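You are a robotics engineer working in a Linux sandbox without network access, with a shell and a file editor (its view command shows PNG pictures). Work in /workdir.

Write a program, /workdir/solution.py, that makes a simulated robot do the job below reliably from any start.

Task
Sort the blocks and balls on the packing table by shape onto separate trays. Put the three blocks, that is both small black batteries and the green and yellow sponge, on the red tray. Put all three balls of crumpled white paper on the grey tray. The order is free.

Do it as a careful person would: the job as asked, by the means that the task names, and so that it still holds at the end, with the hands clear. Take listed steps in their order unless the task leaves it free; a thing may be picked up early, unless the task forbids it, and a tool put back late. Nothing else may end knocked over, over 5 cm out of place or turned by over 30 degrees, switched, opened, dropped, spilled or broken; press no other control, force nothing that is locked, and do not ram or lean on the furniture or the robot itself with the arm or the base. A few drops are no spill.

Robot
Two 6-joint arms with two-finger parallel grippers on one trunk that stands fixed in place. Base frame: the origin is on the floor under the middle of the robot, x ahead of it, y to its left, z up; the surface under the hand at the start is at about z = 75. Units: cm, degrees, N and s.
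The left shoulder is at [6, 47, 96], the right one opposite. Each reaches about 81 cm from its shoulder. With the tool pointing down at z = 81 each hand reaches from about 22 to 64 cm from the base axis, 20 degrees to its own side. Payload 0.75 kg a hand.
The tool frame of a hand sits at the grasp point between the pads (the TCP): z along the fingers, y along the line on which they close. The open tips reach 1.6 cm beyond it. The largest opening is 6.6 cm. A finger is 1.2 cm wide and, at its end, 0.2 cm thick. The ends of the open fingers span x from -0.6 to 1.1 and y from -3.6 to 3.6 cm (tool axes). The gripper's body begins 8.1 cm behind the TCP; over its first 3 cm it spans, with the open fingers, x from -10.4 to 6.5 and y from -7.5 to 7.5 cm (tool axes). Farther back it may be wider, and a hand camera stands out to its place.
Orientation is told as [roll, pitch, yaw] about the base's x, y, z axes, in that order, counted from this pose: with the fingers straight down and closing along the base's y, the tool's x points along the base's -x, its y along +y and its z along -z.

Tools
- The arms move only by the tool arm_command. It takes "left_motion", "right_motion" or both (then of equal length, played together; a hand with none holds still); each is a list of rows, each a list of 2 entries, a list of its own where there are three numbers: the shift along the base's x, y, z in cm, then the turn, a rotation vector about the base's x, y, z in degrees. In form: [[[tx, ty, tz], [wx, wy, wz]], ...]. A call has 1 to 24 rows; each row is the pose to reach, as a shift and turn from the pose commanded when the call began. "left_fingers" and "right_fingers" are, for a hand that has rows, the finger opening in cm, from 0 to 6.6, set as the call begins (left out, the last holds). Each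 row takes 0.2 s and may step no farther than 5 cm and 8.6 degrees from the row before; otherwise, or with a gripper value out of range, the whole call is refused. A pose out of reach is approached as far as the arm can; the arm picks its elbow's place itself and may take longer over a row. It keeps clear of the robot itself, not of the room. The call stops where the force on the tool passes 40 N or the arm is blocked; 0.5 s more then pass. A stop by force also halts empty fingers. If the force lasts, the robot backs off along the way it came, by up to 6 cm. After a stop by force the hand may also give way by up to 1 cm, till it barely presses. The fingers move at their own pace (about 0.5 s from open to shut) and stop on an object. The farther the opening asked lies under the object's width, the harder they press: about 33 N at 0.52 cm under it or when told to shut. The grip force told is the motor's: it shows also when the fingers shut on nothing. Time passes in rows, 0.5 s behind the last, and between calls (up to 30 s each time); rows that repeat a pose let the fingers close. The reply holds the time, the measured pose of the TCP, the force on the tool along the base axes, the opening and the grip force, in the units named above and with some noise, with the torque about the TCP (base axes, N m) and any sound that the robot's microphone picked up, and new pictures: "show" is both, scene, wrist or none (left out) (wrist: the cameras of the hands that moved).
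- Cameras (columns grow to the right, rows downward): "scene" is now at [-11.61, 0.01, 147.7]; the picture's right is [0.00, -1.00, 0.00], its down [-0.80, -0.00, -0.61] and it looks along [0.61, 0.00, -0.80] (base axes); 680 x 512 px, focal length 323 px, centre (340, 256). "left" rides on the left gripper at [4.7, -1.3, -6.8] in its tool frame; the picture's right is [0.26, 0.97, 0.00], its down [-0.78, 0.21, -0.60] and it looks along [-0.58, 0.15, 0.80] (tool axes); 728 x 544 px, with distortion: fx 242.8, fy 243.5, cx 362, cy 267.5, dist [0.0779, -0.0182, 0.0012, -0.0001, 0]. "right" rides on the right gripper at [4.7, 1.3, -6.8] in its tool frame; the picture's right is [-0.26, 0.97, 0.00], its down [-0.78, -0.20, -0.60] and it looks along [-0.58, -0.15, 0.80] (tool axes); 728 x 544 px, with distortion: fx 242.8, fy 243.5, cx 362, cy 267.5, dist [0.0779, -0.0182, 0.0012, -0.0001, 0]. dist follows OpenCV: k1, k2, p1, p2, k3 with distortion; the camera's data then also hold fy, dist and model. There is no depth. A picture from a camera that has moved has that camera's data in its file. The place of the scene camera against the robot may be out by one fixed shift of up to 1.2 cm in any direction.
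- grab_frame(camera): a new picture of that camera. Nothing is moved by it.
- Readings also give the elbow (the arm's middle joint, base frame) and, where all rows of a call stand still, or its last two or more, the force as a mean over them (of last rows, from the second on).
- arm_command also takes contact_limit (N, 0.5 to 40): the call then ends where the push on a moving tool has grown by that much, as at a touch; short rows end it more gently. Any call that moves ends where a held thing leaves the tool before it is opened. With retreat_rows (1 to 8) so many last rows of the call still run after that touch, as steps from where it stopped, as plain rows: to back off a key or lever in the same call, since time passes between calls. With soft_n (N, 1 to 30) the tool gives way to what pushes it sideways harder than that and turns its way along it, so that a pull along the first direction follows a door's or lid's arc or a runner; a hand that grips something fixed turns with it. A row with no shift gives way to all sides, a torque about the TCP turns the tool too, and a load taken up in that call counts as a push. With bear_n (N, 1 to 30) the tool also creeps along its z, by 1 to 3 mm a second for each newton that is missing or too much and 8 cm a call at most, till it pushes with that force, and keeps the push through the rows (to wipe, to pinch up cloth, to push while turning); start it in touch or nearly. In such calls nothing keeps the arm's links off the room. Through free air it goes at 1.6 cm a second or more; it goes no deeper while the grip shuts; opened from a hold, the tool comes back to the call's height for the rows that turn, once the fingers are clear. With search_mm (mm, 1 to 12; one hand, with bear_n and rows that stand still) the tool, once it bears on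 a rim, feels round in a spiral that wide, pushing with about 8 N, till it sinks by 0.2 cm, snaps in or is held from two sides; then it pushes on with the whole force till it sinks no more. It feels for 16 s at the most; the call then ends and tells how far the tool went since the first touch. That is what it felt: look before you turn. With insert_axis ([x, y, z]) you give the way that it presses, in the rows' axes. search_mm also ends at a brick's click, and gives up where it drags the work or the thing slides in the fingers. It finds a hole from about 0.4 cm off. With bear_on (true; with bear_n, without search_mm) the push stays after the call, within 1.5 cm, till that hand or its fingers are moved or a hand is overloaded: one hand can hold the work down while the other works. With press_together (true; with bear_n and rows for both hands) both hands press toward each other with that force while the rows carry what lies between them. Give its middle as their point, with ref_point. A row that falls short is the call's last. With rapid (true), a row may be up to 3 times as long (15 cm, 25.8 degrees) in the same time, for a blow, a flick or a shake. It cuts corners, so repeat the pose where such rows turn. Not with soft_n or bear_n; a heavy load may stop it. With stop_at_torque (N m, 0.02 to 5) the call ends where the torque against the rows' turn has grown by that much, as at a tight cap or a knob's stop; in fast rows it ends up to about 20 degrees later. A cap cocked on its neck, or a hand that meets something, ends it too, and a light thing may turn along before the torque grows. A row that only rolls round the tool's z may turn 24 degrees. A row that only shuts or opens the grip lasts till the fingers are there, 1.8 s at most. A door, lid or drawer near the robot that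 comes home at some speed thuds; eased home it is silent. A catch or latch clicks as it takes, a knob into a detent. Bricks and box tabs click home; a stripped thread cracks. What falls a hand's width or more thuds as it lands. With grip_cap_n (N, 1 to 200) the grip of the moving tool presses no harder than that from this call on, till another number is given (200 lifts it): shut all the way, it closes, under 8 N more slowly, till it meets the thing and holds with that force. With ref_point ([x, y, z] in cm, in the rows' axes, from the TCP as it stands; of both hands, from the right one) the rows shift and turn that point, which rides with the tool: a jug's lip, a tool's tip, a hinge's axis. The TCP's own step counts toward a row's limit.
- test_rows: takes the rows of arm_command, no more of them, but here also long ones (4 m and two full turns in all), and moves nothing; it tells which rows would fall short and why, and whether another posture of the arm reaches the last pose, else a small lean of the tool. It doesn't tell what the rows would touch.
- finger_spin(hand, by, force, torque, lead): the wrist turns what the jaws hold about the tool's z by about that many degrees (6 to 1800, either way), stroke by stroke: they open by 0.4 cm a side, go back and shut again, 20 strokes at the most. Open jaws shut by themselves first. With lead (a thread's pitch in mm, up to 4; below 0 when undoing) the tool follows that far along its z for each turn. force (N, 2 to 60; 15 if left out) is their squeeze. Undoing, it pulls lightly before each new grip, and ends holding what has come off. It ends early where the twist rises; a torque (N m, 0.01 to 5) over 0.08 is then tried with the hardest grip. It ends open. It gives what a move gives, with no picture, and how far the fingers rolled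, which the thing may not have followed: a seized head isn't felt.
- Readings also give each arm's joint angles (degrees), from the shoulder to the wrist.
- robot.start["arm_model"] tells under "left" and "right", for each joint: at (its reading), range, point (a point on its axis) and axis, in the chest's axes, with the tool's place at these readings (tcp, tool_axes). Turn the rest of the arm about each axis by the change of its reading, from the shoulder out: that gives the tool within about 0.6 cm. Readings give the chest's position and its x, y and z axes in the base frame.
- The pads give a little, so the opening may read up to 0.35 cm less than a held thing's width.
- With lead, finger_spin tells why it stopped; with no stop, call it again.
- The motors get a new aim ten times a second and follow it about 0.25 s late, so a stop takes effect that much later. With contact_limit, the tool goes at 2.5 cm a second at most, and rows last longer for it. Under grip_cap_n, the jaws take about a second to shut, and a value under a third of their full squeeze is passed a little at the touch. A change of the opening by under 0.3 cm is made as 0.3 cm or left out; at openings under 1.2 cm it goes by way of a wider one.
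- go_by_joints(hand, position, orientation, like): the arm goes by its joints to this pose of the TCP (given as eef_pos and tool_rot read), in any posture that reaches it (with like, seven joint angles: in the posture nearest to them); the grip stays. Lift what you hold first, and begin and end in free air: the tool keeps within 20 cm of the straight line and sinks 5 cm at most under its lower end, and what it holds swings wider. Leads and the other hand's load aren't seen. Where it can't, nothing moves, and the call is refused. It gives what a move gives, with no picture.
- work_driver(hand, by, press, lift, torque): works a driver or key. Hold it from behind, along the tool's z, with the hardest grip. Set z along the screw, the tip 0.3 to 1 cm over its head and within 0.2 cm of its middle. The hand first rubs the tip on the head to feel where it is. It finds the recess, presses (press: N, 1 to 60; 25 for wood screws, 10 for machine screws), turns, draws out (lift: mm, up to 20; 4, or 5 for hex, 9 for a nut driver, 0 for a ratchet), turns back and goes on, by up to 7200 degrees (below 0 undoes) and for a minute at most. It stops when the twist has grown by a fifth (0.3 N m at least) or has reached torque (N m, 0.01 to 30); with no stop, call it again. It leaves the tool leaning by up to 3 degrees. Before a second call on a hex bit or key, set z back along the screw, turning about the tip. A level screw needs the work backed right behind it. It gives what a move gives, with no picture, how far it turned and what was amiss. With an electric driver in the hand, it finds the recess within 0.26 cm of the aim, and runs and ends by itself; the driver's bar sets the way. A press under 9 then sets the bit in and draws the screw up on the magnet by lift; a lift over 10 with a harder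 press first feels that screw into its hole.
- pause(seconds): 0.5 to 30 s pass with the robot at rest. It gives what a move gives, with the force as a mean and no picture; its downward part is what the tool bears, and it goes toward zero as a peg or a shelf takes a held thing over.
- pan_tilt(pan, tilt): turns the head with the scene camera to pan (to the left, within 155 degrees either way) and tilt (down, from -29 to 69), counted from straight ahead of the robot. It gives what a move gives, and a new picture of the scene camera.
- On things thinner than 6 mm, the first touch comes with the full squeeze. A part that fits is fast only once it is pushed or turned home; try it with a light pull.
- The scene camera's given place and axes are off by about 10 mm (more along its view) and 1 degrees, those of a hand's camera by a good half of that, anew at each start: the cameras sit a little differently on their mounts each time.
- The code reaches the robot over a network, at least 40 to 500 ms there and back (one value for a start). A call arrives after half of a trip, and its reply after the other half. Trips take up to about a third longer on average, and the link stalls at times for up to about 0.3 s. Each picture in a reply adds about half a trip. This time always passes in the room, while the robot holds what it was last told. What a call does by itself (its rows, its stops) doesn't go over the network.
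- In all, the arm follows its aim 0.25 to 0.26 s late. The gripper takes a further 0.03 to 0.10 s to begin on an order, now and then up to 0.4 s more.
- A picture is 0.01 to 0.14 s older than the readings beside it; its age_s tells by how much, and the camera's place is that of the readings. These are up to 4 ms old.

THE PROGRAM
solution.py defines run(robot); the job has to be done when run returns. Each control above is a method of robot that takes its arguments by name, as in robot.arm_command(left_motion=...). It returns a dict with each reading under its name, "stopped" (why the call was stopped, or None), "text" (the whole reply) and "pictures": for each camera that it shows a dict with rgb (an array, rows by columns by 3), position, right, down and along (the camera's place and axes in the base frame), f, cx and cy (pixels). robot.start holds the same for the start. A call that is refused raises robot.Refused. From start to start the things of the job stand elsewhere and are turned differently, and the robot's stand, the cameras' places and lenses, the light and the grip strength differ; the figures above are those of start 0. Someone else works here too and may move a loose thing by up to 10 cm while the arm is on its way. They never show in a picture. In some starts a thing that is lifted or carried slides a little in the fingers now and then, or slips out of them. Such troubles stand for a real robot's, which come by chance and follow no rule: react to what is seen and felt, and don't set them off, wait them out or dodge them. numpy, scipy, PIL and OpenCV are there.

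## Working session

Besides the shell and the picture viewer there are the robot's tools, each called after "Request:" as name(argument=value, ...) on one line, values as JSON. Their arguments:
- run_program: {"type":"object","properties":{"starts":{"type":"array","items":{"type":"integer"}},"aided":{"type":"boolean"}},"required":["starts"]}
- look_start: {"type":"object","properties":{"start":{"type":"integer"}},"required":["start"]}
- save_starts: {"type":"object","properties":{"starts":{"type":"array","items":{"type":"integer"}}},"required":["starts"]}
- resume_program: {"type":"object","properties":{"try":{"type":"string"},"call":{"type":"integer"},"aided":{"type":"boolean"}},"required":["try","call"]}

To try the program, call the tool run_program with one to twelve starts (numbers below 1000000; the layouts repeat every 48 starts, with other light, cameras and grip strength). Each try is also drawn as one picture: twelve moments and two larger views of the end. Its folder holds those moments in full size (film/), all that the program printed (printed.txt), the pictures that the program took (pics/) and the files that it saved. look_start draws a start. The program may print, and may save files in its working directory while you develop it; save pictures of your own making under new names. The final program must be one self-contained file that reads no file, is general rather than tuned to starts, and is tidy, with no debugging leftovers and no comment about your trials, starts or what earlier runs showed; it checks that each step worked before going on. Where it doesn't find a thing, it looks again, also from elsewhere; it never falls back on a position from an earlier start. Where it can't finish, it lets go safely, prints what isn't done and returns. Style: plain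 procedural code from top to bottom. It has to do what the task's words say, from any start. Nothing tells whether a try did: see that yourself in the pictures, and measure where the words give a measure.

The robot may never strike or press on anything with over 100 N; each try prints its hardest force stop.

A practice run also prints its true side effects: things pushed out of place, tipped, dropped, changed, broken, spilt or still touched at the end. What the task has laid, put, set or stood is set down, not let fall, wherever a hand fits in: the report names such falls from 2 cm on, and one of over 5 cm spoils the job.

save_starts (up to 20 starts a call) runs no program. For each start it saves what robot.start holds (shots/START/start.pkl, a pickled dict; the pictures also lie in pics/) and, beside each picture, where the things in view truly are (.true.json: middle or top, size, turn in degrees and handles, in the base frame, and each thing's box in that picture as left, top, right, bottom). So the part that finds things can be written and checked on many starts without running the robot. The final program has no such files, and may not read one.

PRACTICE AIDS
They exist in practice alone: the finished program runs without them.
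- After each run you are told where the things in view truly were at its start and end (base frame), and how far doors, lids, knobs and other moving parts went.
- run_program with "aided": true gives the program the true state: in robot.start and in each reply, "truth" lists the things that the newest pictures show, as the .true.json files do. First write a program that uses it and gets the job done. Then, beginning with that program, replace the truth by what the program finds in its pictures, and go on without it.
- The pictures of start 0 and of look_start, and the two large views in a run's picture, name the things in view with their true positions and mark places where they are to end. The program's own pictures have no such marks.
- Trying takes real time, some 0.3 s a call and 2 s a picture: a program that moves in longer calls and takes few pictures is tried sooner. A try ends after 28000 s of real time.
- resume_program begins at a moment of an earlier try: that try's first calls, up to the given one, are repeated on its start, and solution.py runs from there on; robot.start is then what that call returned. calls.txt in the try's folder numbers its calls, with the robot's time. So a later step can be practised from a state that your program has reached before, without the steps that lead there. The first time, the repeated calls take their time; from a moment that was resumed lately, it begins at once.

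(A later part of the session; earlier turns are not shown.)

```bash
cd /workdir && python3 dev/ev.py 028_start28 029_start15 | cut -c1-190; grep -n -B6 -A6 "left the tool" runs/028_start28/trace.txt runs/029_start15/trace.txt | cut -d: -f2- | cut -c1-170
```

```text
== 028_start28
26 battery[36.4,-24.68]y-2 right o0 0.3 grip [-2,0,0] put [47.7,-19.4] [90,0,0] SIGHT! HOME_IN! TAKE! battery>38.6,-17.5,76.5
57 ball[26.3,-9.29]y-6 left o0 1.6 grip [249,16,0] put [50.7,3.1] [-46,20,0] s-0.13 w3.74>3.35 s0.01 grey>57.2,6.3,75.3 ball>49.2,3.6,77.6
88 battery[32.22,-0.62]y76 right o0 0.1 grip [76,4,0] put [49.1,-10.3] [30,4,0] s-0.11 w3.95>3.95 s0.01 battery>49.1,-9.9,76.9
119 ball[28.32,30.1]y31 left o0 2.6 grip [346,6,0] put [60.1,9.7] [-31,28,0] s0.02 w4.32>3.95 s0.42 grey>56.8,6.6,75.3 ball>48.9,3.8,77.6 ball>58.7,9.0,77.3
139 battery[37.35,-17.84]y-2 right o0 1.2 grip [-2,12,0] put [60.2,-18.7] [46,16,0] s-0.02 w3.95>0.0 STOP#133stopped in row 6 (right hand): the held thing left the tool; TAKE! battery>38.5,-
229 sponge[25.33,-33.68]y25 right o-2.4 1.6 grip [25,0,0] put [49.6,-18.1] [30,0,0] s0.17 w4.19>3.85 s0.03 sponge>49.2,-17.9,77.0
260 long ball[21.48,16.96]y-57 left o0 20.5 grip [-57,-10,-20] put [48.8,10.7] [-46,2,0] s0.02 w3.77>3.69 s0.28 wrapper>48.5,11.3,77.4 grey>56.1,6.8,75.3 ball>48.1,4.1,77.6 ball>57.9,9.2,77.
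291 battery[37.45,-17.37]y-35 right o0 2.3 grip [-35,10,10] put [58.9,-19.5] [0,12,0] s-0.22 w4.16>4.16 s0.29 battery>59.0,-19.1,76.9
== 029_start15
49 ball[34.86,0.4]y1 left o0 1.2 grip [331,4,0] put [56.8,10] [-31,20,0] s0.09 w4.03>3.71 s-0.08 ball>57.6,8.8,77.7
161 sponge[38.43,-30]y-71 right o2.4 6.7 grip [109,28,0] put [66.6,-10.8] [26,34,0] s-0.05 TAKE! sponge>37.6,-29.7,76.6
167 battery[25.48,-13.48]y-61 right o0 1.4 grip [119,14,0] put [57.4,-14.8] [11,16,0] SIGHT! HOME_IN! TAKE!
198 ball[41.42,36.99]y37 left o0 0.8 grip [367,2,0] put [56.3,17.1] [-32,8,0] s0.19 w4.0>3.76 s-0.04 ball>56.4,16.3,77.7
230 long ball[35.36,23.21]y-73 left o0 5.1 grip [-73,26,0] put [66.1,16.1] [-32,32,0] s-0.02 w3.71>3.67 s0.1 wrapper>66.3,15.4,77.4
249 battery[29.41,11.87]y88 right o0 4.6 grip [88,24,0] put [57.4,-7.5] [26,26,0] s0.15 w3.94>0.0 STOP#243stopped in row 6 (right hand): the held thing left the tool; TAKE! battery>30.0,11.0
311 sponge[36.68,-28.15]y-69 right o2.4 6.9 grip [-69,28,0] put [66.6,-10.8] [26,34,0] s-0.03 w4.44>4.11 s0.17 sponge>65.9,-11.2,77.0
317 battery[25.49,-13.5]y-61 right o0 3.8 grip [-61,10,-10] put [56.8,-15.6] [11,12,0] SIGHT! HOME_IN! TAKE!
351 battery[28.88,12.12]y88 right o0 7.7 grip [88,18,-10] put [54.9,-8.7] [11,20,0] s0.13 w4.17>4.15 s0.13 battery>54.7,-8.7,76.9 red>67.6,-12.8,75.3 sponge>65.7,-10.4,77.0
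357 battery[25.49,-13.52]y-61 right o0 3.5 grip [119,10,10] put [56.5,-15] [8,14,0] SIGHT! HOME_IN! TAKE!
363 battery[25.53,-13.5]y-62 right o0 5.8 grip [-62,-2,0] put [56.6,-15.6] [9,12,0] HOME_IN! TAKE!
369 battery[25.49,-13.51]y-61 right o0 1.9 grip [119,14,0] put [56.5,-15] [9,14,0] SIGHT! HOME_IN! TAKE!
375 battery[25.46,-13.45]y-61 right o0 2.9 grip [-61,12,-10] put [56.5,-15] [8,14,0] SIGHT! HOME_IN! TAKE!
381 battery[25.5,-13.49]y-61 right o0 3.3 grip [119,8,10] put [56.4,-15] [9,12,0] SIGHT! HOME_IN! TAKE!
391 battery[25.47,-13.47]y-61 right o0 5.5 grip [-61,-2,0] put [56.4,-15] [9,12,0] SIGHT! HOME_IN! TAKE!
410 battery[25.53,-13.47]y-61 right o0 5.8 grip [119,16,0] put [56.5,-15] [9,14,0] SIGHT! HOME_IN! TAKE!
416 battery[25.48,-13.44]y-61 right o0 6.1 grip [119,12,20] put [56.5,-15] [9,14,0] SIGHT! HOME_IN! TAKE!
runs/028_start28/trace.txt-179-  #128 r 3 [0.2, -0.0, -1.0]  -> [37.7, -17.7, 79.97] [-2.0, 12.0, -0.0] F [-10.0, -7.0, 4.0] w 6.55 0.0  
runs/028_start28/trace.txt-180-  #129 r 3 [0.4, -0.1, -1.0]  -> [38.26, -17.76, 79.09] [-2.0, 12.0, 0.0] F [-4.0, -2.0, 6.0] w 6.55 0.1  
runs/028_start28/trace.txt-181-  #130 r 3 [0.0, -0.1, -1.0]  -> [38.34, -17.77, 78.01] [-1.0, 12.0, -0.0] F [-10.0, -10.0, 3.0] w 6.55 0.0  
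runs/028_start28/trace.txt-182-  #131 r 2 [0.1, -0.1, -0.5]  -> [38.41, -17.91, 77.47] [-2.0, 12.0, -0.0] F [-6.0, -6.0, 5.0] w 6.55 0.0  
runs/028_start28/trace.txt-183-SINK -0.02
 20, 'right_fingers': 0.0} -> [38.6, -17.81, 77.49] [-2.0, 12.0, 0.0] F [-1.0, 1.0, 4.0] w 3.95 18.9  
185:  #133 r 6 [0.0, 0.0, 8.5]  -> [38.31, -18.19, 84.56] [-2.0, 11.0, -1.0] F [1.0, 2.0, 2.0] w 0.0 25.9 stopped in row 6 (right hand): the held thing left the tool; the
runs/028_start28/trace.txt-186-TAKE None
 5.5} -> [38.28, -18.16, 84.54] [-2.0, 11.0, -1.0] F [4.0, 4.0, 2.0] w 5.49 0.1  
runs/028_start28/trace.txt-188-  #135 r 2 [0.0, 0.0, 1.5]  -> [38.01, -18.48, 84.69] [-2.0, 10.0, -2.0] F [0.0, -0.0, -9.0] w 5.49 0.2  
runs/028_start28/trace.txt-189-  #136 r 2 [0.0, 0.0, 1.3]  -> [38.03, -18.47, 86.1] [-2.0, 10.0, -2.0] F [-1.0, 0.0, -9.0] w 5.49 0.0  
runs/028_start28/trace.txt-190-  #137 r 1 [0.0, 0.0, 1.9]  -> [38.08, -18.42, 87.96] [-2.0, 10.0, -2.0] F [-1.0, -0.0, -9.0] w 5.49 0.0  
 6.6} -> [33.39, -51.34, 103.89] [-0.0, -0.0, 2.0] F [1.0, -0.0, -8.0] w 6.58 0.1  
--
runs/029_start15/trace.txt-340-  #238 r 3 [0.0, 0.2, -1.0]  -> [31.05, 10.16, 80.26] [90.0, 25.0, -0.0] F [-1.0, -4.0, 4.0] w 6.6 0.0  
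runs/029_start15/trace.txt-341-  #239 r 3 [-0.3, 0.4, -1.0]  -> [30.63, 10.34, 78.87] [90.0, 24.0, 0.0] F [-11.0, -23.0, 4.0] w 6.6 0.0  
runs/029_start15/trace.txt-342-  #240 r 3 [0.1, 0.9, -1.0]  -> [30.63, 11.21, 77.82] [90.0, 24.0, 0.0] F [-12.0, -25.0, 4.0] w 6.6 0.1  
runs/029_start15/trace.txt-343-  #241 r 1 [0.1, 0.2, -0.4]  -> [30.53, 11.52, 77.6] [91.0, 24.0, 0.0] F [-12.0, -24.0, 4.0] w 6.6 0.1  
runs/029_start15/trace.txt-344-SINK 0.15
 20, 'right_fingers': 0.0} -> [30.62, 11.62, 77.57] [90.0, 24.0, 0.0] F [-11.0, -24.0, 4.0] w 3.94 20.6  
346:  #243 r 6 [0.0, 0.0, 8.4]  -> [30.45, 11.1, 83.11] [90.0, 22.0, 1.0] F [-11.0, -19.0, -1.0] w 0.0 11.0 stopped in row 6 (right hand): the held thing left the tool; t
runs/029_start15/trace.txt-347-TAKE None
 5.5} -> [30.46, 11.11, 83.0] [90.0, 22.0, 1.0] F [-4.0, -6.0, -1.0] w 5.49 0.2  
runs/029_start15/trace.txt-349-  #245 r 3 [0.0, 0.0, 3.0]  -> [30.26, 10.84, 84.07] [90.0, 20.0, 2.0] F [-2.0, -5.0, -9.0] w 5.49 0.2  
runs/029_start15/trace.txt-350-  #246 r 2 [0.0, 0.0, 1.9]  -> [30.32, 10.95, 85.76] [90.0, 20.0, 2.0] F [-2.0, -1.0, -9.0] w 5.49 0.0  
runs/029_start15/trace.txt-351-  #247 r 2 [0.0, 0.0, 2.2]  -> [30.4, 11.08, 88.11] [90.0, 20.0, 2.0] F [-0.0, -2.0, -8.0] w 5.49 0.0  
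 6.6} -> [33.25, -51.3, 106.59] [1.0, 3.0, -2.0] F [-11.0, 3.0, -10.0] w 6.6 0.1  
```

Request:
run_program(starts=[200,205,210,212,213,215,216,218,221,223], aided=true)

```text
start 200: the program ran to its end; ended at 366 s after 256 calls; force stops 0; side effects: none; picture: runs/035_start200/film.png
truly, at the start (base frame, cm): printer battery middle [29.9, -23.6, 76.5], turned 137.0 degrees; red tray top [55.0, -5.0, 75.3], turned -90.0 degrees; printer battery middle [26.1, 17.6, 76.5], turned -107.0 degrees; sponge middle [34.4, -35.5, 76.6]; crumpled wrapper middle [34.4, 29.1, 77.0], turned -127.0 degrees; grey tray top [53.0, 16.5, 75.4], turned -90.0 degrees; paper ball middle [25.8, 5.9, 77.2], turned 52.0 degrees; paper ball middle [28.7, 41.9, 77.2], turned -146.0 degrees; green pass sticker middle [45.0, 30.1, 75.1], turned -90.0 degrees; green pass sticker middle [50.0, 30.5, 75.1], turned -80.0 degrees; sticker sheet middle [50.0, 30.5, 75.0], turned -86.0 degrees; parcel scale tare button middle [43.8, 44.0, 76.9], slid to -0.0 (shut 0.0, open 0.2); green pass sticker middle [55.0, 30.8, 75.1], turned -70.0 degrees; grey tray middle [53.0, 16.5, 76.5], turned -90.0 degrees; mailer box left flap middle [55.7, -20.4, 80.8], turned to 180.1 degrees (shut 0.0, open 180.0); red tray middle [55.0, -5.0, 77.5], turned -90.0 degrees
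truly, at the end (base frame, cm): printer battery middle [43.9, -10.0, 76.9], turned 89.0 degrees; red tray top [55.0, -5.0, 75.3], turned -90.0 degrees; printer battery middle [44.6, -1.1, 76.9], turned 25.0 degrees; sponge middle [53.6, -7.4, 77.0]; crumpled wrapper middle [55.9, 20.1, 77.4], turned 142.0 degrees; grey tray top [53.0, 16.5, 75.4], turned -90.0 degrees; paper ball middle [46.7, 18.7, 77.7], turned 27.0 degrees; paper ball middle [50.5, 12.4, 77.7], turned 169.0 degrees; mailer box right flap middle [56.7, -47.4, 82.6], turned to 152.0 degrees (shut 0.0, open 180.0); parcel scale middle [54.5, 51.5, 75.9], turned -90.0 degrees; long wrapped lamp middle [56.8, -41.2, 77.4], turned -88.0 degrees; long wrapped lamp middle [56.1, -36.5, 77.4], turned -88.0 degrees; green pass sticker middle [45.0, 30.1, 75.1], turned -90.0 degrees; blue bin middle [59.9, -68.2, 81.5], turned -96.0 degrees; short wrapped lamp middle [54.3, -32.3, 77.4], turned -88.0 degrees; mailer box middle [55.9, -34.2, 78.0], turned -88.0 degrees
truly, parts that move: parcel scale tare button slides from 0 (shut) to 2 (open) mm: -0 at the start, -0 to -0 on the way, -0 at the end; mailer box left flap turns from 0 (shut) to 180 (open) degrees: 180.1 at the start, 180.1 to 180.1 on the way, 180.1 at the end; mailer box right flap turns from 0 (shut) to 180 (open) degrees: 152 at the start, 152 to 152 on the way, 152 at the end
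Done: the blocks are on the red tray, the balls on the grey tray.

start 205: the program ran to its end; ended at 502 s after 418 calls; force stops 0; side effects: none; picture: runs/035_start205/film.png
truly, at the start (base frame, cm): printer battery middle [27.4, -12.1, 76.5], turned -89.0 degrees; red tray top [60.0, -5.0, 75.3], turned -90.0 degrees; printer battery middle [40.2, 11.4, 76.5], turned 128.0 degrees; sponge middle [40.6, -30.1, 76.6]; crumpled wrapper middle [34.5, 22.0, 77.0], turned 62.0 degrees; grey tray top [58.0, 16.5, 75.4], turned -90.0 degrees; paper ball middle [33.8, 2.8, 77.2], turned -31.0 degrees; paper ball middle [38.1, 35.5, 77.2], turned 151.0 degrees; green pass sticker middle [50.0, 30.1, 75.1], turned -90.0 degrees; green pass sticker middle [55.0, 30.5, 75.1], turned -80.0 degrees; sticker sheet middle [55.0, 30.5, 75.0], turned -86.0 degrees; grey tray middle [58.0, 16.5, 76.5], turned -90.0 degrees; green pass sticker middle [60.0, 30.8, 75.1], turned -70.0 degrees; mailer box left flap middle [60.7, -20.4, 80.8], turned to 180.1 degrees (shut 0.0, open 180.0); red tray middle [60.0, -5.0, 77.5], turned -90.0 degrees; parcel scale middle [59.5, 51.5, 75.9], turned -90.0 degrees
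truly, at the end (base frame, cm): printer battery middle [49.9, -10.1, 76.9], turned -93.0 degrees; red tray top [60.0, -5.0, 75.3], turned -90.0 degrees; printer battery middle [50.2, -1.7, 76.9], turned 15.0 degrees; sponge middle [59.5, -6.5, 77.0]; crumpled wrapper middle [53.2, 12.9, 77.4], turned 176.0 degrees; grey tray top [58.0, 16.5, 75.4], turned -90.0 degrees; paper ball middle [51.4, 20.3, 77.7], turned -42.0 degrees; paper ball middle [60.9, 20.0, 77.7], turned 119.0 degrees; parcel scale tare button middle [48.8, 44.0, 76.9], slid to -0.0 (shut 0.0, open 0.2); mailer box right flap middle [61.7, -47.4, 82.6], turned to 152.0 degrees (shut 0.0, open 180.0); parcel scale middle [59.5, 51.5, 75.9], turned -90.0 degrees; long wrapped lamp middle [61.8, -41.2, 77.4], turned -88.0 degrees; green pass sticker middle [50.0, 30.1, 75.1], turned -90.0 degrees; long wrapped lamp middle [61.1, -36.5, 77.4], turned -88.0 degrees; short wrapped lamp middle [59.3, -32.3, 77.4], turned -88.0 degrees; mailer box middle [60.9, -34.2, 78.0], turned -88.0 degrees
truly, parts that move: mailer box left flap turns from 0 (shut) to 180 (open) degrees: 180.1 at the start, 180.1 to 180.1 on the way, 180.1 at the end; mailer box right flap turns from 0 (shut) to 180 (open) degrees: 152 at the start, 152 to 152 on the way, 152 at the end; parcel scale tare button slides from 0 (shut) to 2 (open) mm: -0 at the start, -0 to -0 on the way, -0 at the end
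Done: the blocks are on the red tray, the balls on the grey tray.

start 210: the program ran to its end; ended at 401 s after 269 calls; force stops 0; side effects: none; picture: runs/035_start210/film.png
truly, at the start (base frame, cm): printer battery middle [24.4, -15.7, 76.5], turned -76.0 degrees; red tray top [55.0, -5.0, 75.3], turned -90.0 degrees; printer battery middle [21.4, 17.0, 76.5], turned 100.0 degrees; sponge middle [30.5, -26.7, 76.6]; crumpled wrapper middle [24.0, 30.7, 77.0], turned 13.0 degrees; grey tray top [53.0, 16.5, 75.4], turned -90.0 degrees; paper ball middle [22.5, 4.0, 77.2], turned 109.0 degrees; paper ball middle [26.4, 39.8, 77.2], turned -1.0 degrees; mailer box right flap middle [56.7, -47.4, 82.6], turned to 152.0 degrees (shut 0.0, open 180.0); long wrapped lamp middle [56.8, -41.1, 77.4], turned -88.0 degrees; long wrapped lamp middle [56.1, -36.5, 77.4], turned -88.0 degrees; short wrapped lamp middle [54.3, -32.3, 77.4], turned -88.0 degrees; mailer box middle [56.0, -34.2, 78.0], turned -88.0 degrees; green pass sticker middle [45.0, 30.1, 75.1], turned -90.0 degrees; green pass sticker middle [50.0, 30.5, 75.1], turned -80.0 degrees; sticker sheet middle [50.0, 30.5, 75.0], turned -86.0 degrees
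truly, at the end (base frame, cm): printer battery middle [43.5, -9.3, 76.9], turned -2.0 degrees; red tray top [54.9, -5.0, 75.3], turned -90.0 degrees; printer battery middle [44.3, -1.2, 76.9], turned -173.0 degrees; sponge middle [52.2, -8.6, 77.0]; crumpled wrapper middle [48.5, 17.7, 77.4], turned -48.0 degrees; paper ball middle [57.2, 21.3, 77.7], turned -113.0 degrees; paper ball middle [46.8, 10.9, 77.7], turned -46.0 degrees; mailer box right flap middle [56.7, -47.4, 82.6], turned to 152.0 degrees (shut 0.0, open 180.0); parcel scale middle [54.5, 51.5, 75.9], turned -90.0 degrees; long wrapped lamp middle [56.8, -41.1, 77.4], turned -88.0 degrees; green pass sticker middle [45.0, 30.1, 75.1], turned -90.0 degrees; long wrapped lamp middle [56.1, -36.5, 77.4], turned -88.0 degrees; blue bin middle [60.0, -68.2, 81.5], turned -96.0 degrees; green pass sticker middle [50.0, 30.5, 75.1], turned -80.0 degrees; short wrapped lamp middle [54.3, -32.3, 77.4], turned -88.0 degrees; sticker sheet middle [50.0, 30.5, 75.0], turned -86.0 degrees
truly, parts that move: mailer box right flap turns from 0 (shut) to 180 (open) degrees: 152 at the start, 152 to 152 on the way, 152 at the end; parcel scale tare button slides from 0 (shut) to 2 (open) mm: -0 at the start, -0 to -0 on the way, -0 at the end; mailer box left flap turns from 0 (shut) to 180 (open) degrees: 180.1 at the start, 180.1 to 180.1 on the way, 180.1 at the end; mailer box lid turns from 0 (shut) to 180 (open) degrees: 180.4 at the start, 180.4 to 180.4 on the way, 180.4 at the end
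Done: the blocks are on the red tray, the balls on the grey tray.

start 212: the program ran to its end; ended at 384 s after 236 calls; force stops 0; side effects: none; picture: runs/035_start212/film.png
truly, at the start (base frame, cm): printer battery middle [22.7, -11.2, 76.5], turned 109.0 degrees; red tray top [60.0, -5.0, 75.3], turned -90.0 degrees; printer battery middle [27.7, 8.3, 76.5], turned 147.0 degrees; sponge middle [30.4, -32.3, 76.6]; crumpled wrapper middle [35.9, 16.7, 77.0], turned -85.0 degrees; grey tray top [58.0, 16.5, 75.4], turned -90.0 degrees; paper ball middle [32.5, -1.1, 77.2], turned 28.0 degrees; paper ball middle [31.4, 39.8, 77.2], turned -158.0 degrees; mailer box left flap middle [60.7, -20.4, 80.8], turned to 180.1 degrees (shut 0.0, open 180.0); red tray middle [60.0, -5.0, 77.5], turned -90.0 degrees; green pass sticker middle [50.0, 30.1, 75.1], turned -90.0 degrees; grey tray middle [58.0, 16.5, 76.5], turned -90.0 degrees; long wrapped lamp middle [60.6, -27.3, 77.4], turned -89.0 degrees; short wrapped lamp middle [59.3, -32.3, 77.4], turned -88.0 degrees; green pass sticker middle [55.0, 30.5, 75.1], turned -80.0 degrees; sticker sheet middle [55.0, 30.5, 75.0], turned -86.0 degrees
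truly, at the end (base frame, cm): printer battery middle [49.4, 0.2, 76.9], turned -61.0 degrees; red tray top [60.0, -5.0, 75.3], turned -90.0 degrees; printer battery middle [48.4, -8.9, 76.9], turned 100.0 degrees; sponge middle [58.0, -5.2, 77.0]; crumpled wrapper middle [52.5, 13.8, 77.4], turned 3.0 degrees; grey tray top [58.0, 16.5, 75.4], turned -90.0 degrees; paper ball middle [51.0, 21.4, 77.7], turned 20.0 degrees; paper ball middle [59.4, 20.5, 77.7], turned 158.0 degrees; parcel scale tare button middle [48.8, 44.0, 76.9], slid to -0.0 (shut 0.0, open 0.2); mailer box right flap middle [61.7, -47.4, 82.6], turned to 152.0 degrees (shut 0.0, open 180.0); parcel scale middle [59.5, 51.5, 75.9], turned -90.0 degrees; green pass sticker middle [50.0, 30.1, 75.1], turned -90.0 degrees; long wrapped lamp middle [61.8, -41.2, 77.4], turned -88.0 degrees; long wrapped lamp middle [61.1, -36.5, 77.4], turned -88.0 degrees; green pass sticker middle [55.0, 30.5, 75.1], turned -80.0 degrees; sticker sheet middle [55.0, 30.5, 75.0], turned -86.0 degrees
truly, parts that move: mailer box left flap turns from 0 (shut) to 180 (open) degrees: 180.1 at the start, 180.1 to 180.1 on the way, 180.1 at the end; mailer box right flap turns from 0 (shut) to 180 (open) degrees: 152 at the start, 152 to 152 on the way, 152 at the end; parcel scale tare button slides from 0 (shut) to 2 (open) mm: -0 at the start, -0 to -0 on the way, -0 at the end
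Done: the blocks are on the red tray, the balls on the grey tray.

start 213: the program ran to its end; ended at 446 s after 312 calls; force stops 0; side effects: none; picture: runs/035_start213/film.png
truly, at the start (base frame, cm): printer battery middle [23.2, -16.4, 76.5], turned 34.0 degrees; red tray top [60.0, -5.0, 75.3], turned -90.0 degrees; printer battery middle [28.2, 16.6, 76.5], turned 124.0 degrees; sponge middle [35.7, -26.1, 76.6]; crumpled wrapper middle [41.3, 16.1, 77.0], turned -98.0 degrees; grey tray top [58.0, 16.5, 75.4], turned -90.0 degrees; paper ball middle [30.2, 7.3, 77.2], turned 5.0 degrees; paper ball middle [37.9, 39.9, 77.2], turned -23.0 degrees; mailer box left flap middle [60.7, -20.4, 80.8], turned to 180.1 degrees (shut 0.0, open 180.0); red tray middle [60.0, -5.0, 77.5], turned -90.0 degrees; green pass sticker middle [50.0, 30.1, 75.1], turned -90.0 degrees; long wrapped lamp middle [60.6, -27.3, 77.4], turned -89.0 degrees; grey tray middle [58.0, 16.5, 76.5], turned -90.0 degrees; green pass sticker middle [55.0, 30.5, 75.1], turned -80.0 degrees; sticker sheet middle [55.0, 30.5, 75.0], turned -86.0 degrees; short wrapped lamp middle [59.3, -32.3, 77.4], turned -88.0 degrees
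truly, at the end (base frame, cm): printer battery middle [63.1, -4.9, 76.9], turned -60.0 degrees; red tray top [59.4, -4.8, 75.3], turned -90.0 degrees; printer battery middle [47.4, -0.6, 76.9], turned 176.0 degrees; sponge middle [53.5, -7.3, 77.0]; crumpled wrapper middle [53.0, 15.1, 77.4], turned 174.0 degrees; grey tray top [57.8, 16.7, 75.4], turned -90.0 degrees; paper ball middle [50.4, 22.5, 77.7], turned 5.0 degrees; paper ball middle [63.9, 13.6, 77.7], turned -69.0 degrees; mailer box right flap middle [61.7, -47.4, 82.6], turned to 152.0 degrees (shut 0.0, open 180.0); parcel scale middle [59.5, 51.5, 75.9], turned -90.0 degrees; green pass sticker middle [50.0, 30.1, 75.1], turned -90.0 degrees; long wrapped lamp middle [61.8, -41.2, 77.4], turned -88.0 degrees; long wrapped lamp middle [61.1, -36.5, 77.4], turned -88.0 degrees; short wrapped lamp middle [59.3, -32.3, 77.4], turned -88.0 degrees; blue bin middle [64.9, -68.2, 81.5], turned -96.0 degrees; mailer box middle [60.9, -34.2, 78.0], turned -88.0 degrees
truly, parts that move: mailer box left flap turns from 0 (shut) to 180 (open) degrees: 180.1 at the start, 180.1 to 180.1 on the way, 180.1 at the end; mailer box right flap turns from 0 (shut) to 180 (open) degrees: 152 at the start, 152 to 152 on the way, 152 at the end; parcel scale tare button slides from 0 (shut) to 2 (open) mm: -0 at the start, -0 to -0 on the way, -0 at the end; mailer box lid turns from 0 (shut) to 180 (open) degrees: 180.4 at the start, 180.4 to 180.4 on the way, 180.4 at the end
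Done: the blocks are on the red tray, the balls on the grey tray.

start 215: the program ran to its end; ended at 766 s after 456 calls; force stops 0; side effects: none; picture: runs/035_start215/film.png
truly, at the start (base frame, cm): printer battery middle [27.9, -22.2, 76.5], turned 62.0 degrees; red tray top [60.0, -10.0, 75.3], turned -90.0 degrees; printer battery middle [25.7, 8.3, 76.5], turned 43.0 degrees; sponge middle [32.8, -36.6, 76.6]; crumpled wrapper middle [40.3, 18.5, 77.0], turned -100.0 degrees; grey tray top [58.0, 11.5, 75.4], turned -90.0 degrees; paper ball middle [34.5, -4.0, 77.2], turned -21.0 degrees; paper ball middle [32.6, 19.6, 77.2], turned 7.0 degrees; green pass sticker middle [50.0, 25.1, 75.1], turned -90.0 degrees; green pass sticker middle [55.0, 25.5, 75.1], turned -80.0 degrees; sticker sheet middle [55.0, 25.5, 75.0], turned -86.0 degrees; grey tray middle [58.0, 11.5, 76.5], turned -90.0 degrees; green pass sticker middle [60.0, 25.8, 75.1], turned -70.0 degrees
truly, at the end (base frame, cm): printer battery middle [49.7, -15.5, 76.9], turned 92.0 degrees; red tray top [60.0, -10.0, 75.3], turned -90.0 degrees; printer battery middle [59.5, -13.6, 76.9], turned -75.0 degrees; sponge middle [50.6, -7.8, 77.0]; crumpled wrapper middle [54.2, 8.3, 77.4], turned -16.0 degrees; grey tray top [58.0, 11.5, 75.4], turned -90.0 degrees; paper ball middle [60.9, 14.7, 77.7], turned -15.0 degrees; paper ball middle [51.8, 16.3, 77.7], turned -7.0 degrees; mailer box right flap middle [61.7, -52.4, 82.6], turned to 152.0 degrees (shut 0.0, open 180.0); parcel scale middle [59.5, 46.5, 75.9], turned -90.0 degrees; long wrapped lamp middle [61.8, -46.1, 77.4], turned -88.0 degrees; long wrapped lamp middle [61.1, -41.5, 77.4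], turned -88.0 degrees; short wrapped lamp middle [59.3, -37.3, 77.4], turned -88.0 degrees; mailer box middle [61.0, -39.2, 78.0], turned -88.0 degrees; long wrapped lamp middle [60.6, -32.3, 77.4], turned -89.0 degrees; green pass sticker middle [50.0, 25.2, 75.1], turned -90.0 degrees
truly, parts that move: mailer box right flap turns from 0 (shut) to 180 (open) degrees: 152 at the start, 152 to 152 on the way, 152 at the end; mailer box left flap turns from 0 (shut) to 180 (open) degrees: 180.1 at the start, 180.1 to 180.1 on the way, 180.1 at the end; parcel scale tare button slides from 0 (shut) to 2 (open) mm: -0 at the start, -0 to -0 on the way, -0 at the end; mailer box lid turns from 0 (shut) to 180 (open) degrees: 180.4 at the start, 180.4 to 180.4 on the way, 180.4 at the end
Done: the blocks are on the red tray, the balls on the grey tray.

start 216: the program ran to its end; ended at 390 s after 243 calls; force stops 0; side effects: none; picture: runs/035_start216/film.png
truly, at the start (base frame, cm): printer battery middle [22.1, -16.9, 76.5], turned 110.0 degrees; red tray top [60.0, -15.0, 75.3], turned -90.0 degrees; printer battery middle [26.1, 5.6, 76.5], turned 119.0 degrees; sponge middle [37.6, -46.0, 76.6]; crumpled wrapper middle [39.3, 8.0, 77.0], turned -92.0 degrees; grey tray top [58.0, 6.5, 75.4], turned -90.0 degrees; paper ball middle [37.7, -2.4, 77.2], turned -82.0 degrees; paper ball middle [37.4, 33.8, 77.2], turned -48.0 degrees; mailer box right flap middle [61.7, -57.4, 82.6], turned to 152.0 degrees (shut 0.0, open 180.0); short wrapped lamp middle [59.3, -42.3, 77.4], turned -88.0 degrees; long wrapped lamp middle [61.1, -46.5, 77.4], turned -88.0 degrees; mailer box middle [61.0, -44.2, 78.0], turned -88.0 degrees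; long wrapped lamp middle [61.8, -51.1, 77.4], turned -88.0 degrees; long wrapped lamp middle [60.6, -37.3, 77.4], turned -89.0 degrees; green pass sticker middle [50.0, 20.1, 75.1], turned -90.0 degrees; mailer box left flap middle [60.7, -30.4, 80.8], turned to 180.1 degrees (shut 0.0, open 180.0)
truly, at the end (base frame, cm): printer battery middle [52.5, -10.2, 76.9], turned -78.0 degrees; red tray top [60.0, -15.0, 75.3], turned -90.0 degrees; printer battery middle [49.1, -18.9, 76.9], turned 176.0 degrees; sponge middle [57.7, -17.5, 77.0]; crumpled wrapper middle [52.7, 2.4, 77.4], turned -13.0 degrees; grey tray top [58.0, 6.5, 75.4], turned -90.0 degrees; paper ball middle [60.7, 8.9, 77.7], turned -59.0 degrees; paper ball middle [52.2, 10.7, 77.7], turned -94.0 degrees; mailer box right flap middle [61.7, -57.4, 82.6], turned to 152.0 degrees (shut 0.0, open 180.0); parcel scale tare button middle [48.7, 34.1, 76.9], slid to -0.0 (shut 0.0, open 0.2); short wrapped lamp middle [59.3, -42.3, 77.4], turned -88.0 degrees; long wrapped lamp middle [61.1, -46.5, 77.4], turned -88.0 degrees; long wrapped lamp middle [61.8, -51.1, 77.4], turned -88.0 degrees; mailer box middle [61.0, -44.2, 78.0], turned -88.0 degrees; parcel scale middle [59.5, 41.5, 75.9], turned -90.0 degrees; long wrapped lamp middle [60.6, -37.3, 77.4], turned -89.0 degrees
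truly, parts that move: mailer box right flap turns from 0 (shut) to 180 (open) degrees: 152 at the start, 152 to 152 on the way, 152 at the end; mailer box left flap turns from 0 (shut) to 180 (open) degrees: 180.1 at the start, 180.1 to 180.1 on the way, 180.1 at the end; mailer box lid turns from 0 (shut) to 180 (open) degrees: 180.4 at the start, 180.4 to 180.4 on the way, 180.4 at the end; parcel scale tare button slides from 0 (shut) to 2 (open) mm: -0 at the start, -0 to -0 on the way, -0 at the end
Done: the blocks are on the red tray, the balls on the grey tray.

start 218: the program ran to its end; ended at 518 s after 352 calls; force stops 0; side effects: none; picture: runs/035_start218/film.png
truly, at the start (base frame, cm): printer battery middle [27.0, -14.2, 76.5], turned -15.0 degrees; red tray top [60.0, -5.0, 75.3], turned -90.0 degrees; printer battery middle [24.6, 13.1, 76.5], turned 3.0 degrees; sponge middle [37.0, -33.8, 76.6]; crumpled wrapper middle [24.1, 24.7, 77.0], turned -85.0 degrees; grey tray top [58.0, 16.5, 75.4], turned -90.0 degrees; paper ball middle [25.2, 3.8, 77.2], turned 130.0 degrees; paper ball middle [35.1, 43.6, 77.2], turned 152.0 degrees; green pass sticker middle [50.0, 30.1, 75.1], turned -90.0 degrees; grey tray middle [58.0, 16.5, 76.5], turned -90.0 degrees; green pass sticker middle [55.0, 30.5, 75.1], turned -80.0 degrees; sticker sheet middle [55.0, 30.5, 75.0], turned -86.0 degrees; green pass sticker middle [60.0, 30.8, 75.1], turned -70.0 degrees; mailer box left flap middle [60.7, -20.4, 80.8], turned to 180.1 degrees (shut 0.0, open 180.0); parcel scale tare button middle [48.8, 44.0, 76.9], slid to -0.0 (shut 0.0, open 0.2); red tray middle [60.0, -5.0, 77.5], turned -90.0 degrees
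truly, at the end (base frame, cm): printer battery middle [50.4, -11.1, 76.9], turned -94.0 degrees; red tray top [59.9, -5.1, 75.3], turned -90.0 degrees; printer battery middle [62.4, -8.5, 76.9], turned -65.0 degrees; sponge middle [50.6, -3.2, 77.0]; crumpled wrapper middle [53.2, 13.5, 77.4], turned -5.0 degrees; grey tray top [57.3, 16.6, 75.4], turned -91.0 degrees; paper ball middle [52.7, 19.6, 77.7], turned 120.0 degrees; paper ball middle [58.6, 19.5, 77.7], turned 96.0 degrees; mailer box right flap middle [61.7, -47.4, 82.6], turned to 152.0 degrees (shut 0.0, open 180.0); parcel scale middle [59.5, 51.5, 75.9], turned -90.0 degrees; long wrapped lamp middle [61.8, -41.2, 77.4], turned -88.0 degrees; green pass sticker middle [50.0, 30.1, 75.1], turned -90.0 degrees; long wrapped lamp middle [61.1, -36.5, 77.4], turned -88.0 degrees; short wrapped lamp middle [59.3, -32.3, 77.4], turned -88.0 degrees; mailer box middle [60.9, -34.2, 78.0], turned -88.0 degrees; blue bin middle [64.9, -68.2, 81.5], turned -96.0 degrees
truly, parts that move: mailer box left flap turns from 0 (shut) to 180 (open) degrees: 180.1 at the start, 180.1 to 182.1 on the way, 182.1 at the end; parcel scale tare button slides from 0 (shut) to 2 (open) mm: -0 at the start, -0 to -0 on the way, -0 at the end; mailer box right flap turns from 0 (shut) to 180 (open) degrees: 152 at the start, 152 to 152 on the way, 152 at the end; mailer box lid turns from 0 (shut) to 180 (open) degrees: 180.4 at the start, 180.4 to 180.4 on the way, 180.4 at the end
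Done: the blocks are on the red tray, the balls on the grey tray.

start 221: the program ran to its end; ended at 436 s after 290 calls; force stops 0; side effects: none; picture: runs/035_start221/film.png
truly, at the start (base frame, cm): printer battery middle [24.7, -19.7, 76.5], turned -155.0 degrees; red tray top [60.0, -10.0, 75.3], turned -90.0 degrees; printer battery middle [29.7, 4.3, 76.5], turned -103.0 degrees; sponge middle [33.6, -34.4, 76.6]; crumpled wrapper middle [35.2, 26.0, 77.0], turned 167.0 degrees; grey tray top [58.0, 11.5, 75.4], turned -90.0 degrees; paper ball middle [32.5, -4.9, 77.2], turned -5.0 degrees; paper ball middle [23.8, 23.8, 77.2], turned 101.0 degrees; green pass sticker middle [50.0, 25.1, 75.1], turned -90.0 degrees; grey tray middle [58.0, 11.5, 76.5], turned -90.0 degrees; green pass sticker middle [55.0, 25.5, 75.1], turned -80.0 degrees; sticker sheet middle [55.0, 25.5, 75.0], turned -86.0 degrees; mailer box left flap middle [60.7, -25.4, 80.8], turned to 180.1 degrees (shut 0.0, open 180.0); green pass sticker middle [60.0, 25.8, 75.1], turned -70.0 degrees; red tray middle [60.0, -10.0, 77.5], turned -90.0 degrees; long wrapped lamp middle [60.6, -32.3, 77.4], turned -89.0 degrees
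truly, at the end (base frame, cm): printer battery middle [64.9, -11.1, 76.9], turned 118.0 degrees; red tray top [60.0, -10.0, 75.3], turned -90.0 degrees; printer battery middle [51.3, -4.6, 76.9], turned -61.0 degrees; sponge middle [52.7, -12.0, 77.0]; crumpled wrapper middle [53.7, 10.5, 77.4], turned 176.0 degrees; grey tray top [58.2, 11.9, 75.4], turned -91.0 degrees; paper ball middle [64.6, 8.6, 77.7], turned 2.0 degrees; paper ball middle [52.2, 18.6, 77.7], turned 32.0 degrees; mailer box right flap middle [61.7, -52.4, 82.6], turned to 152.0 degrees (shut 0.0, open 180.0); parcel scale middle [59.5, 46.5, 75.9], turned -90.0 degrees; long wrapped lamp middle [61.8, -46.2, 77.4], turned -88.0 degrees; long wrapped lamp middle [61.1, -41.5, 77.4], turned -88.0 degrees; short wrapped lamp middle [59.3, -37.3, 77.4], turned -88.0 degrees; mailer box middle [60.9, -39.2, 78.0], turned -88.0 degrees; green pass sticker middle [50.0, 25.2, 75.1], turned -90.0 degrees; long wrapped lamp middle [60.6, -32.3, 77.4], turned -89.0 degrees
truly, parts that move: mailer box left flap turns from 0 (shut) to 180 (open) degrees: 180.1 at the start, 180.1 to 180.1 on the way, 180.1 at the end; mailer box right flap turns from 0 (shut) to 180 (open) degrees: 152 at the start, 152 to 152 on the way, 152 at the end; parcel scale tare button slides from 0 (shut) to 2 (open) mm: -0 at the start, -0 to -0 on the way, -0 at the end; mailer box lid turns from 0 (shut) to 180 (open) degrees: 180.4 at the start, 180.4 to 180.4 on the way, 180.4 at the end
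Done: the blocks are on the red tray, the balls on the grey tray.

start 223: the program ran to its end; ended at 553 s after 402 calls; force stops 0; side effects: none; picture: runs/035_start223/film.png
truly, at the start (base frame, cm): printer battery middle [26.9, -21.3, 76.5], turned 15.0 degrees; red tray top [60.0, -5.0, 75.3], turned -90.0 degrees; printer battery middle [23.6, 4.5, 76.5], turned 6.0 degrees; sponge middle [36.6, -28.3, 76.6]; crumpled wrapper middle [27.7, 15.1, 77.0], turned 136.0 degrees; grey tray top [58.0, 16.5, 75.4], turned -90.0 degrees; paper ball middle [31.7, 0.2, 77.2], turned 135.0 degrees; paper ball middle [36.9, 30.9, 77.2], turned -50.0 degrees; mailer box left flap middle [60.7, -20.4, 80.8], turned to 180.1 degrees (shut 0.0, open 180.0); red tray middle [60.0, -5.0, 77.5], turned -90.0 degrees; long wrapped lamp middle [60.6, -27.3, 77.4], turned -89.0 degrees; green pass sticker middle [50.0, 30.1, 75.1], turned -90.0 degrees; short wrapped lamp middle [59.3, -32.3, 77.4], turned -88.0 degrees; grey tray middle [58.0, 16.5, 76.5], turned -90.0 degrees; green pass sticker middle [55.0, 30.5, 75.1], turned -80.0 degrees; sticker sheet middle [55.0, 30.5, 75.0], turned -86.0 degrees
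truly, at the end (base frame, cm): printer battery middle [52.9, -0.9, 76.9], turned -51.0 degrees; red tray top [60.1, -4.8, 75.3], turned -90.0 degrees; printer battery middle [51.2, -10.2, 76.9], turned -110.0 degrees; sponge middle [59.5, -6.1, 77.0]; crumpled wrapper middle [54.7, 15.3, 77.4], turned 172.0 degrees; grey tray top [58.2, 17.7, 75.4], turned -87.0 degrees; paper ball middle [53.9, 23.6, 77.7], turned 121.0 degrees; paper ball middle [61.8, 23.2, 77.7], turned -61.0 degrees; mailer box right flap middle [61.7, -47.4, 82.6], turned to 152.0 degrees (shut 0.0, open 180.0); parcel scale middle [59.5, 51.5, 75.9], turned -90.0 degrees; green pass sticker middle [50.0, 30.2, 75.1], turned -90.0 degrees; long wrapped lamp middle [61.8, -41.2, 77.4], turned -88.0 degrees; long wrapped lamp middle [61.1, -36.5, 77.4], turned -88.0 degrees; green pass sticker middle [55.0, 30.5, 75.1], turned -80.0 degrees; sticker sheet middle [55.0, 30.5, 75.0], turned -86.0 degrees; short wrapped lamp middle [59.3, -32.3, 77.4], turned -88.0 degrees
truly, parts that move: mailer box left flap turns from 0 (shut) to 180 (open) degrees: 180.1 at the start, 180.1 to 180.1 on the way, 180.1 at the end; mailer box right flap turns from 0 (shut) to 180 (open) degrees: 152 at the start, 152 to 152 on the way, 152 at the end; parcel scale tare button slides from 0 (shut) to 2 (open) mm: -0 at the start, -0 to -0 on the way, -0 at the end; mailer box lid turns from 0 (shut) to 180 (open) degrees: 180.4 at the start, 180.4 to 180.4 on the way, 180.4 at the end
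Done: the blocks are on the red tray, the balls on the grey tray.
```

```bash
cd /workdir && python3 dev/ev.py 035_start205 035_start215 035_start218 035_start223 035_start213| cut -c1-200; python3 dev/sv.py $(ls runs | grep ^035) | grep -v == | cut -c1-220
```

```text
== 035_start205
46 long ball[34.48,22.08]y58 left o0 0.8 grip [238,8,0] put [53.2,13] [-1,10,0] s-0.02 w3.85>3.66 s0.13 wrapper>53.2,12.9,77.4
76 ball[33.46,2.98]y-14 left o0 0.1 grip [331,0,0] put [51.9,20.8] [-46,0,0] s-0.15 w3.63>3.51 s0.2 ball>51.4,20.3,77.7
107 ball[38.22,35.59]y30 left o0 0.6 grip [360,4,0] put [60.3,20.6] [-31,14,0] s-0.07 w3.77>3.55 s0.04 ball>60.9,20.0,77.7
139 battery[26.73,-11.55]y-1 right o0 0.5 grip [-1,4,0] put [49.4,-9.7] [-1,6,0] s-0.1 w3.96>3.96 s-0.05 battery>49.9,-10.1,76.9
292 sponge[39.94,-29.32]y-83 right o2.4 3.5 grip [97,20,0] put [60,-6.3] [29,26,0] s-0.0 TAKE! sponge>40.1,-26.8,76.6
323 battery[39.94,11.44]y35 left o0 4.1 grip [35,22,0] put [50.2,-0.6] [-75,28,0] s0.08 w4.0>4.0 s0.25 battery>50.2,-1.7,76.9
418 sponge[39.44,-26.09]y-82 right o2.4 6.5 grip [98,26,0] put [60,-5.6] [29,28,0] s0.12 w4.07>3.59 s0.44 sponge>59.5,-6.5,77.0
== 035_start215
48 long ball[39.99,18.23]y77 left o0 2.6 grip [257,12,-10] put [53.2,7.6] [-16,18,0] s0.13 w4.0>3.68 s0.21 wrapper>54.2,8.3,77.4
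79 ball[32.18,19.46]y7 left o0 0.1 grip [337,0,0] put [52,16] [-46,0,0] s0.03 w3.96>3.72 s0.04 ball>51.8,16.3,77.7
109 battery[27.33,-22.62]y-29 right o0 0.4 grip [-29,0,0] put [49.4,-15.3] [0,0,0] s-0.1 w3.96>3.96 s0.06 battery>49.7,-15.5,76.9
140 ball[33.86,-4.44]y-19 left o0 1.3 grip [311,8,0] put [60.4,15.2] [-31,20,0] s0.3 w4.12>3.76 s0.19 ball>60.9,14.7,77.7
329 sponge[32.17,-37.04]y-88 right o2.4 0.7 grip [92,6,0] put [51.5,-6.9] [30,8,0] s-0.0 TAKE! sponge>31.7,-33.5,76.6
360 battery[25.33,8.03]y-45 right o0 1.9 grip [135,18,0] put [59.1,-13.9] [15,20,0] s-0.32 w3.96>3.96 s0.24 battery>59.5,-13.6,76.9
456 sponge[31.03,-33.99]y-82 right o2.4 1 grip [-82,6,0] put [51.5,-6.9] [30,8,0] s0.03 w4.42>4.42 s0.05 sponge>50.6,-7.8,77.0
== 035_start218
45 long ball[24.33,24.32]y-85 left o0 1.4 grip [-85,8,-10] put [53.8,12.8] [-2,10,0] s0.04 w3.89>3.68 s-0.05 wrapper>53.9,13.3,77.4
76 ball[36.03,43.21]y41 left o0 0.8 grip [371,4,0] put [60.3,19.7] [-47,16,0] s-0.03 w3.92>3.6 s-0.15 wrapper>53.2,13.5,77.4 grey>57.3,16.6,75.4 ball>58.6,19.5,77.7
108 ball[25.28,3.46]y-14 left o0 0.1 grip [331,0,0] put [52.1,19.9] [-32,0,0] s0.01 w3.77>3.6 s0.02 ball>52.7,19.6,77.7
129 battery[24.72,12.61]y-87 right o0 4.5 grip [93,22,10] put [50,-1.6] [14,24,0] s-0.02 w0.0>TAKE TAKE! battery>23.8,14.9,76.5
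164 battery[26.92,-14.66]y77 right o0 0.5 grip [77,0,0] put [49.1,-10.7] [-1,4,0] s-0.1 w4.0>4.0 s0.25 battery>50.2,-10.5,76.9
206 sponge[36.64,-34.44]y-20 right o2.4 3.4 grip [-20,22,0] put [60.4,-6.6] [29,28,0] s-0.02 TAKE! sponge>38.4,-31.7,76.6
288 sponge[38.02,-32.31]y19 right o2.4 3.4 grip [19,8,0] put [51.3,-2.3] [29,16,0] s0.29 w4.32>4.29 s-0.26 battery>50.4,-11.0,76.9 sponge>50.7,-3.2,77.0
316 battery[23.94,14.45]y61 left via=('left',0) o0 1.1 grip [241,0,-10] put [32.5,-1.5] [-120,0,0] s-0.03 w4.15>4.15 s0.16 battery>32.3,-1.4,76.5
352 battery[32.38,-2.02]y55 right o0 4 grip [55,24,0] put [60.3,-8.7] [29,30,0] s-0.03 w4.03>4.03 s0.29 battery>62.4,-8.5,76.9
== 035_start223
49 long ball[27.2,16.18]y-38 left o0 0.3 grip [-38,6,0] put [54.2,14] [-17,8,0] s-0.13 w3.73>3.66 s0.01 wrapper>54.4,14.4,77.4
80 ball[37.09,32.79]y-7 left o0 0.8 grip [338,4,0] put [61.4,22.2] [-46,16,0] s0.06 w3.96>3.7 s0.18 wrapper>54.9,15.0,77.4 ball>62.0,22.8,77.7
113 ball[31.07,0.62]y-15 left o0 0.6 grip [315,0,0] put [54.1,23.2] [-60,0,0] s-0.1 w4.03>3.76 s-0.17 wrapper>54.7,15.3,77.4 grey>58.2,17.7,75.4 ball>53.9,23.6,77.7 ball>61.8,23.2,77.7
147 battery[22.59,5.09]y-85 right o0 1.9 grip [95,10,10] put [50.2,-10.1] [-15,10,0] s0.25 w4.22>4.22 s0.45 battery>51.1,-10.4,76.9
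182 battery[26.16,-21.9]y-75 right o0 2.4 grip [105,20,0] put [51.5,-1.6] [44,24,0] s-0.0 w3.96>3.96 s0.29 battery>52.7,-1.1,76.9
333 sponge[36.24,-29.29]y90 right o2.4 4.2 grip [90,24,0] put [60.6,-5.2] [45,30,0] s-0.07 TAKE! sponge>37.3,-25.4,76.6
402 sponge[37.01,-26.33]y83 right o2.4 6.9 grip [83,20,0] put [59.8,-5.2] [45,28,0] s0.24 w4.12>3.86 s0.2 sponge>59.5,-6.1,77.0
== 035_start213
51 long ball[40.92,16.73]y77 left o0 1.9 grip [77,6,-10] put [52.6,14.4] [-1,6,0] s-0.01 w3.87>3.63 s0.16 wrapper>53.2,14.9,77.4
81 ball[37.49,41.76]y29 left o0 2.8 grip [374,6,0] put [63.3,14.1] [-32,28,0] s-0.1 w3.92>3.61 s0.31 ball>64.1,13.3,77.7
196 sponge[34.57,-26.72]y20 right o2.4 1.2 grip [20,8,0] put [54.4,-7] [30,14,0] s0.04 w4.6>4.46 s0.17 sponge>54.0,-7.5,77.0
230 ball[29.23,7.41]y6 left o0 0.7 grip [336,0,0] put [50.8,22.1] [-31,0,0] s0.24 w4.28>3.93 s0.08 ball>50.4,22.5,77.7 ball>63.9,13.6,77.7
260 battery[26.97,17.06]y35 left o0 4.7 grip [215,22,0] put [48,0] [-90,28,0] s-0.03 w3.94>3.94 s0.53 battery>47.4,-0.5,76.9 red>59.5,-4.8,75.3 sponge>53.5,-7.2,77.0
266 long ball[21.84,-16.87]y-53 right via=('right',0) o0 4.6 grip [127,10,20] put [29.5,4.5] [120,6,0] HOME_IN! TAKE!
275 battery[21.99,-17.02]y-54 right o0 13.6 grip [126,32,10] put [63.2,-5.2] [31,38,0] SIGHT! HOME_IN! TAKE!
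281 long ball[21.93,-16.93]y-55 right via=('right',0) o0 7.7 grip [125,10,20] put [29.5,4.5] [120,6,0] HOME_IN! TAKE!
312 battery[22,-17.02]y-55 right o0 15.8 grip [125,34,0] put [63.3,-5.2] [31,38,0] s-0.13 w3.94>3.94 s0.39 battery>63.1,-4.9,76.9
#139 [33.19,-34.34]y13 right o2.4 1.5 grip [13,2,0] (3.9 +0.08 t+2 m0.5) n18 end2.3 aim-0.20 w4.55
#140 [39.94,-29.32]y-83 right o2.4 3.5 grip [97,20,0] (4.9 +0.20 t-3 m0.3) (5.1 +0.29 t+1 m0.7) (4.7 -0.14 t+4 m0.6) (5.5 +0.18 t-2 m0.4) (4.8 -0.16 t+1 m0.3) TAKE!n32
#324 [39.44,-26.09]y-82 right o2.4 6.5 grip [98,26,0] (3.5 -0.01 t-2 m0.4) n18 end3.1 aim+0.08 w4.07
#150 [29.5,-26.67]y21 right o-2.4 4.5 grip [21,6,0] (4.5 +0.03 t+2 m0.5) n18 end2.2 aim+0.01 w4.46
#138 [29.75,-31.53]y82 right o2.4 2.8 grip [82,20,0] n10 end3.0 aim-0.06 w3.82
#82 [34.57,-26.72]y20 right o2.4 1.2 grip [20,8,0] (3.8 +0.01 t+3 m0.3) (4.8 +0.07 t-2 m0.4) (4.3 +0.05 t-4 m0.4) n31 end2.2 aim-0.06 w4.6
#141 [32.17,-37.04]y-88 right o2.4 0.7 grip [92,6,0] (4.1 +0.02 t+2 m0.4) (4.4 +0.10 t-1 m0.3) (4.3 +0.13 t+1 m0.5) (3.7 -0.09 t-3 m0.5) (4.2 +0.15 t+1 m0.4) (3.7 +0.02 t+3 m0.4) TAKE!n50
#361 [31.03,-33.99]y-82 right o2.4 1 grip [-82,6,0] (4.3 +0.07 t-3 m0.5) n17 end2.8 aim+0.08 w4.42
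#146 [36.71,-45.26]y58 right o2.4 0.4 grip [58,6,0] n11 end2.5 aim-0.06 w4.6
#165 [36.64,-34.44]y-20 right o2.4 3.4 grip [-20,22,0] (3.9 +0.08 t+4 m0.4) TAKE!n9
#207 [38.02,-32.31]y19 right o2.4 3.4 grip [19,8,0] (3.6 -0.02 t+1 m0.3) n17 end2.9 aim-0.20 w4.32
#117 [33.54,-33.86]y-84 right o2.4 0.4 grip [96,4,0] (3.9 +0.14 t+1 m0.5) n17 end3.0 aim-0.20 w3.82
#183 [36.24,-29.29]y90 right o2.4 4.2 grip [90,24,0] (5.1 -0.12 t-3 m0.3) (5.5 -0.04 t+2 m0.4) (5.1 -0.15 t+1 m0.5) (3.3 +0.02 t-1 m0.3) (5.4 -0.02 t+1 m0.5) (3.8 -0.01 t-4 m0.4) TAKE!n40
#334 [37.01,-26.33]y83 right o2.4 6.9 grip [83,20,0] n9 end3.3 aim-0.06 w4.12
```

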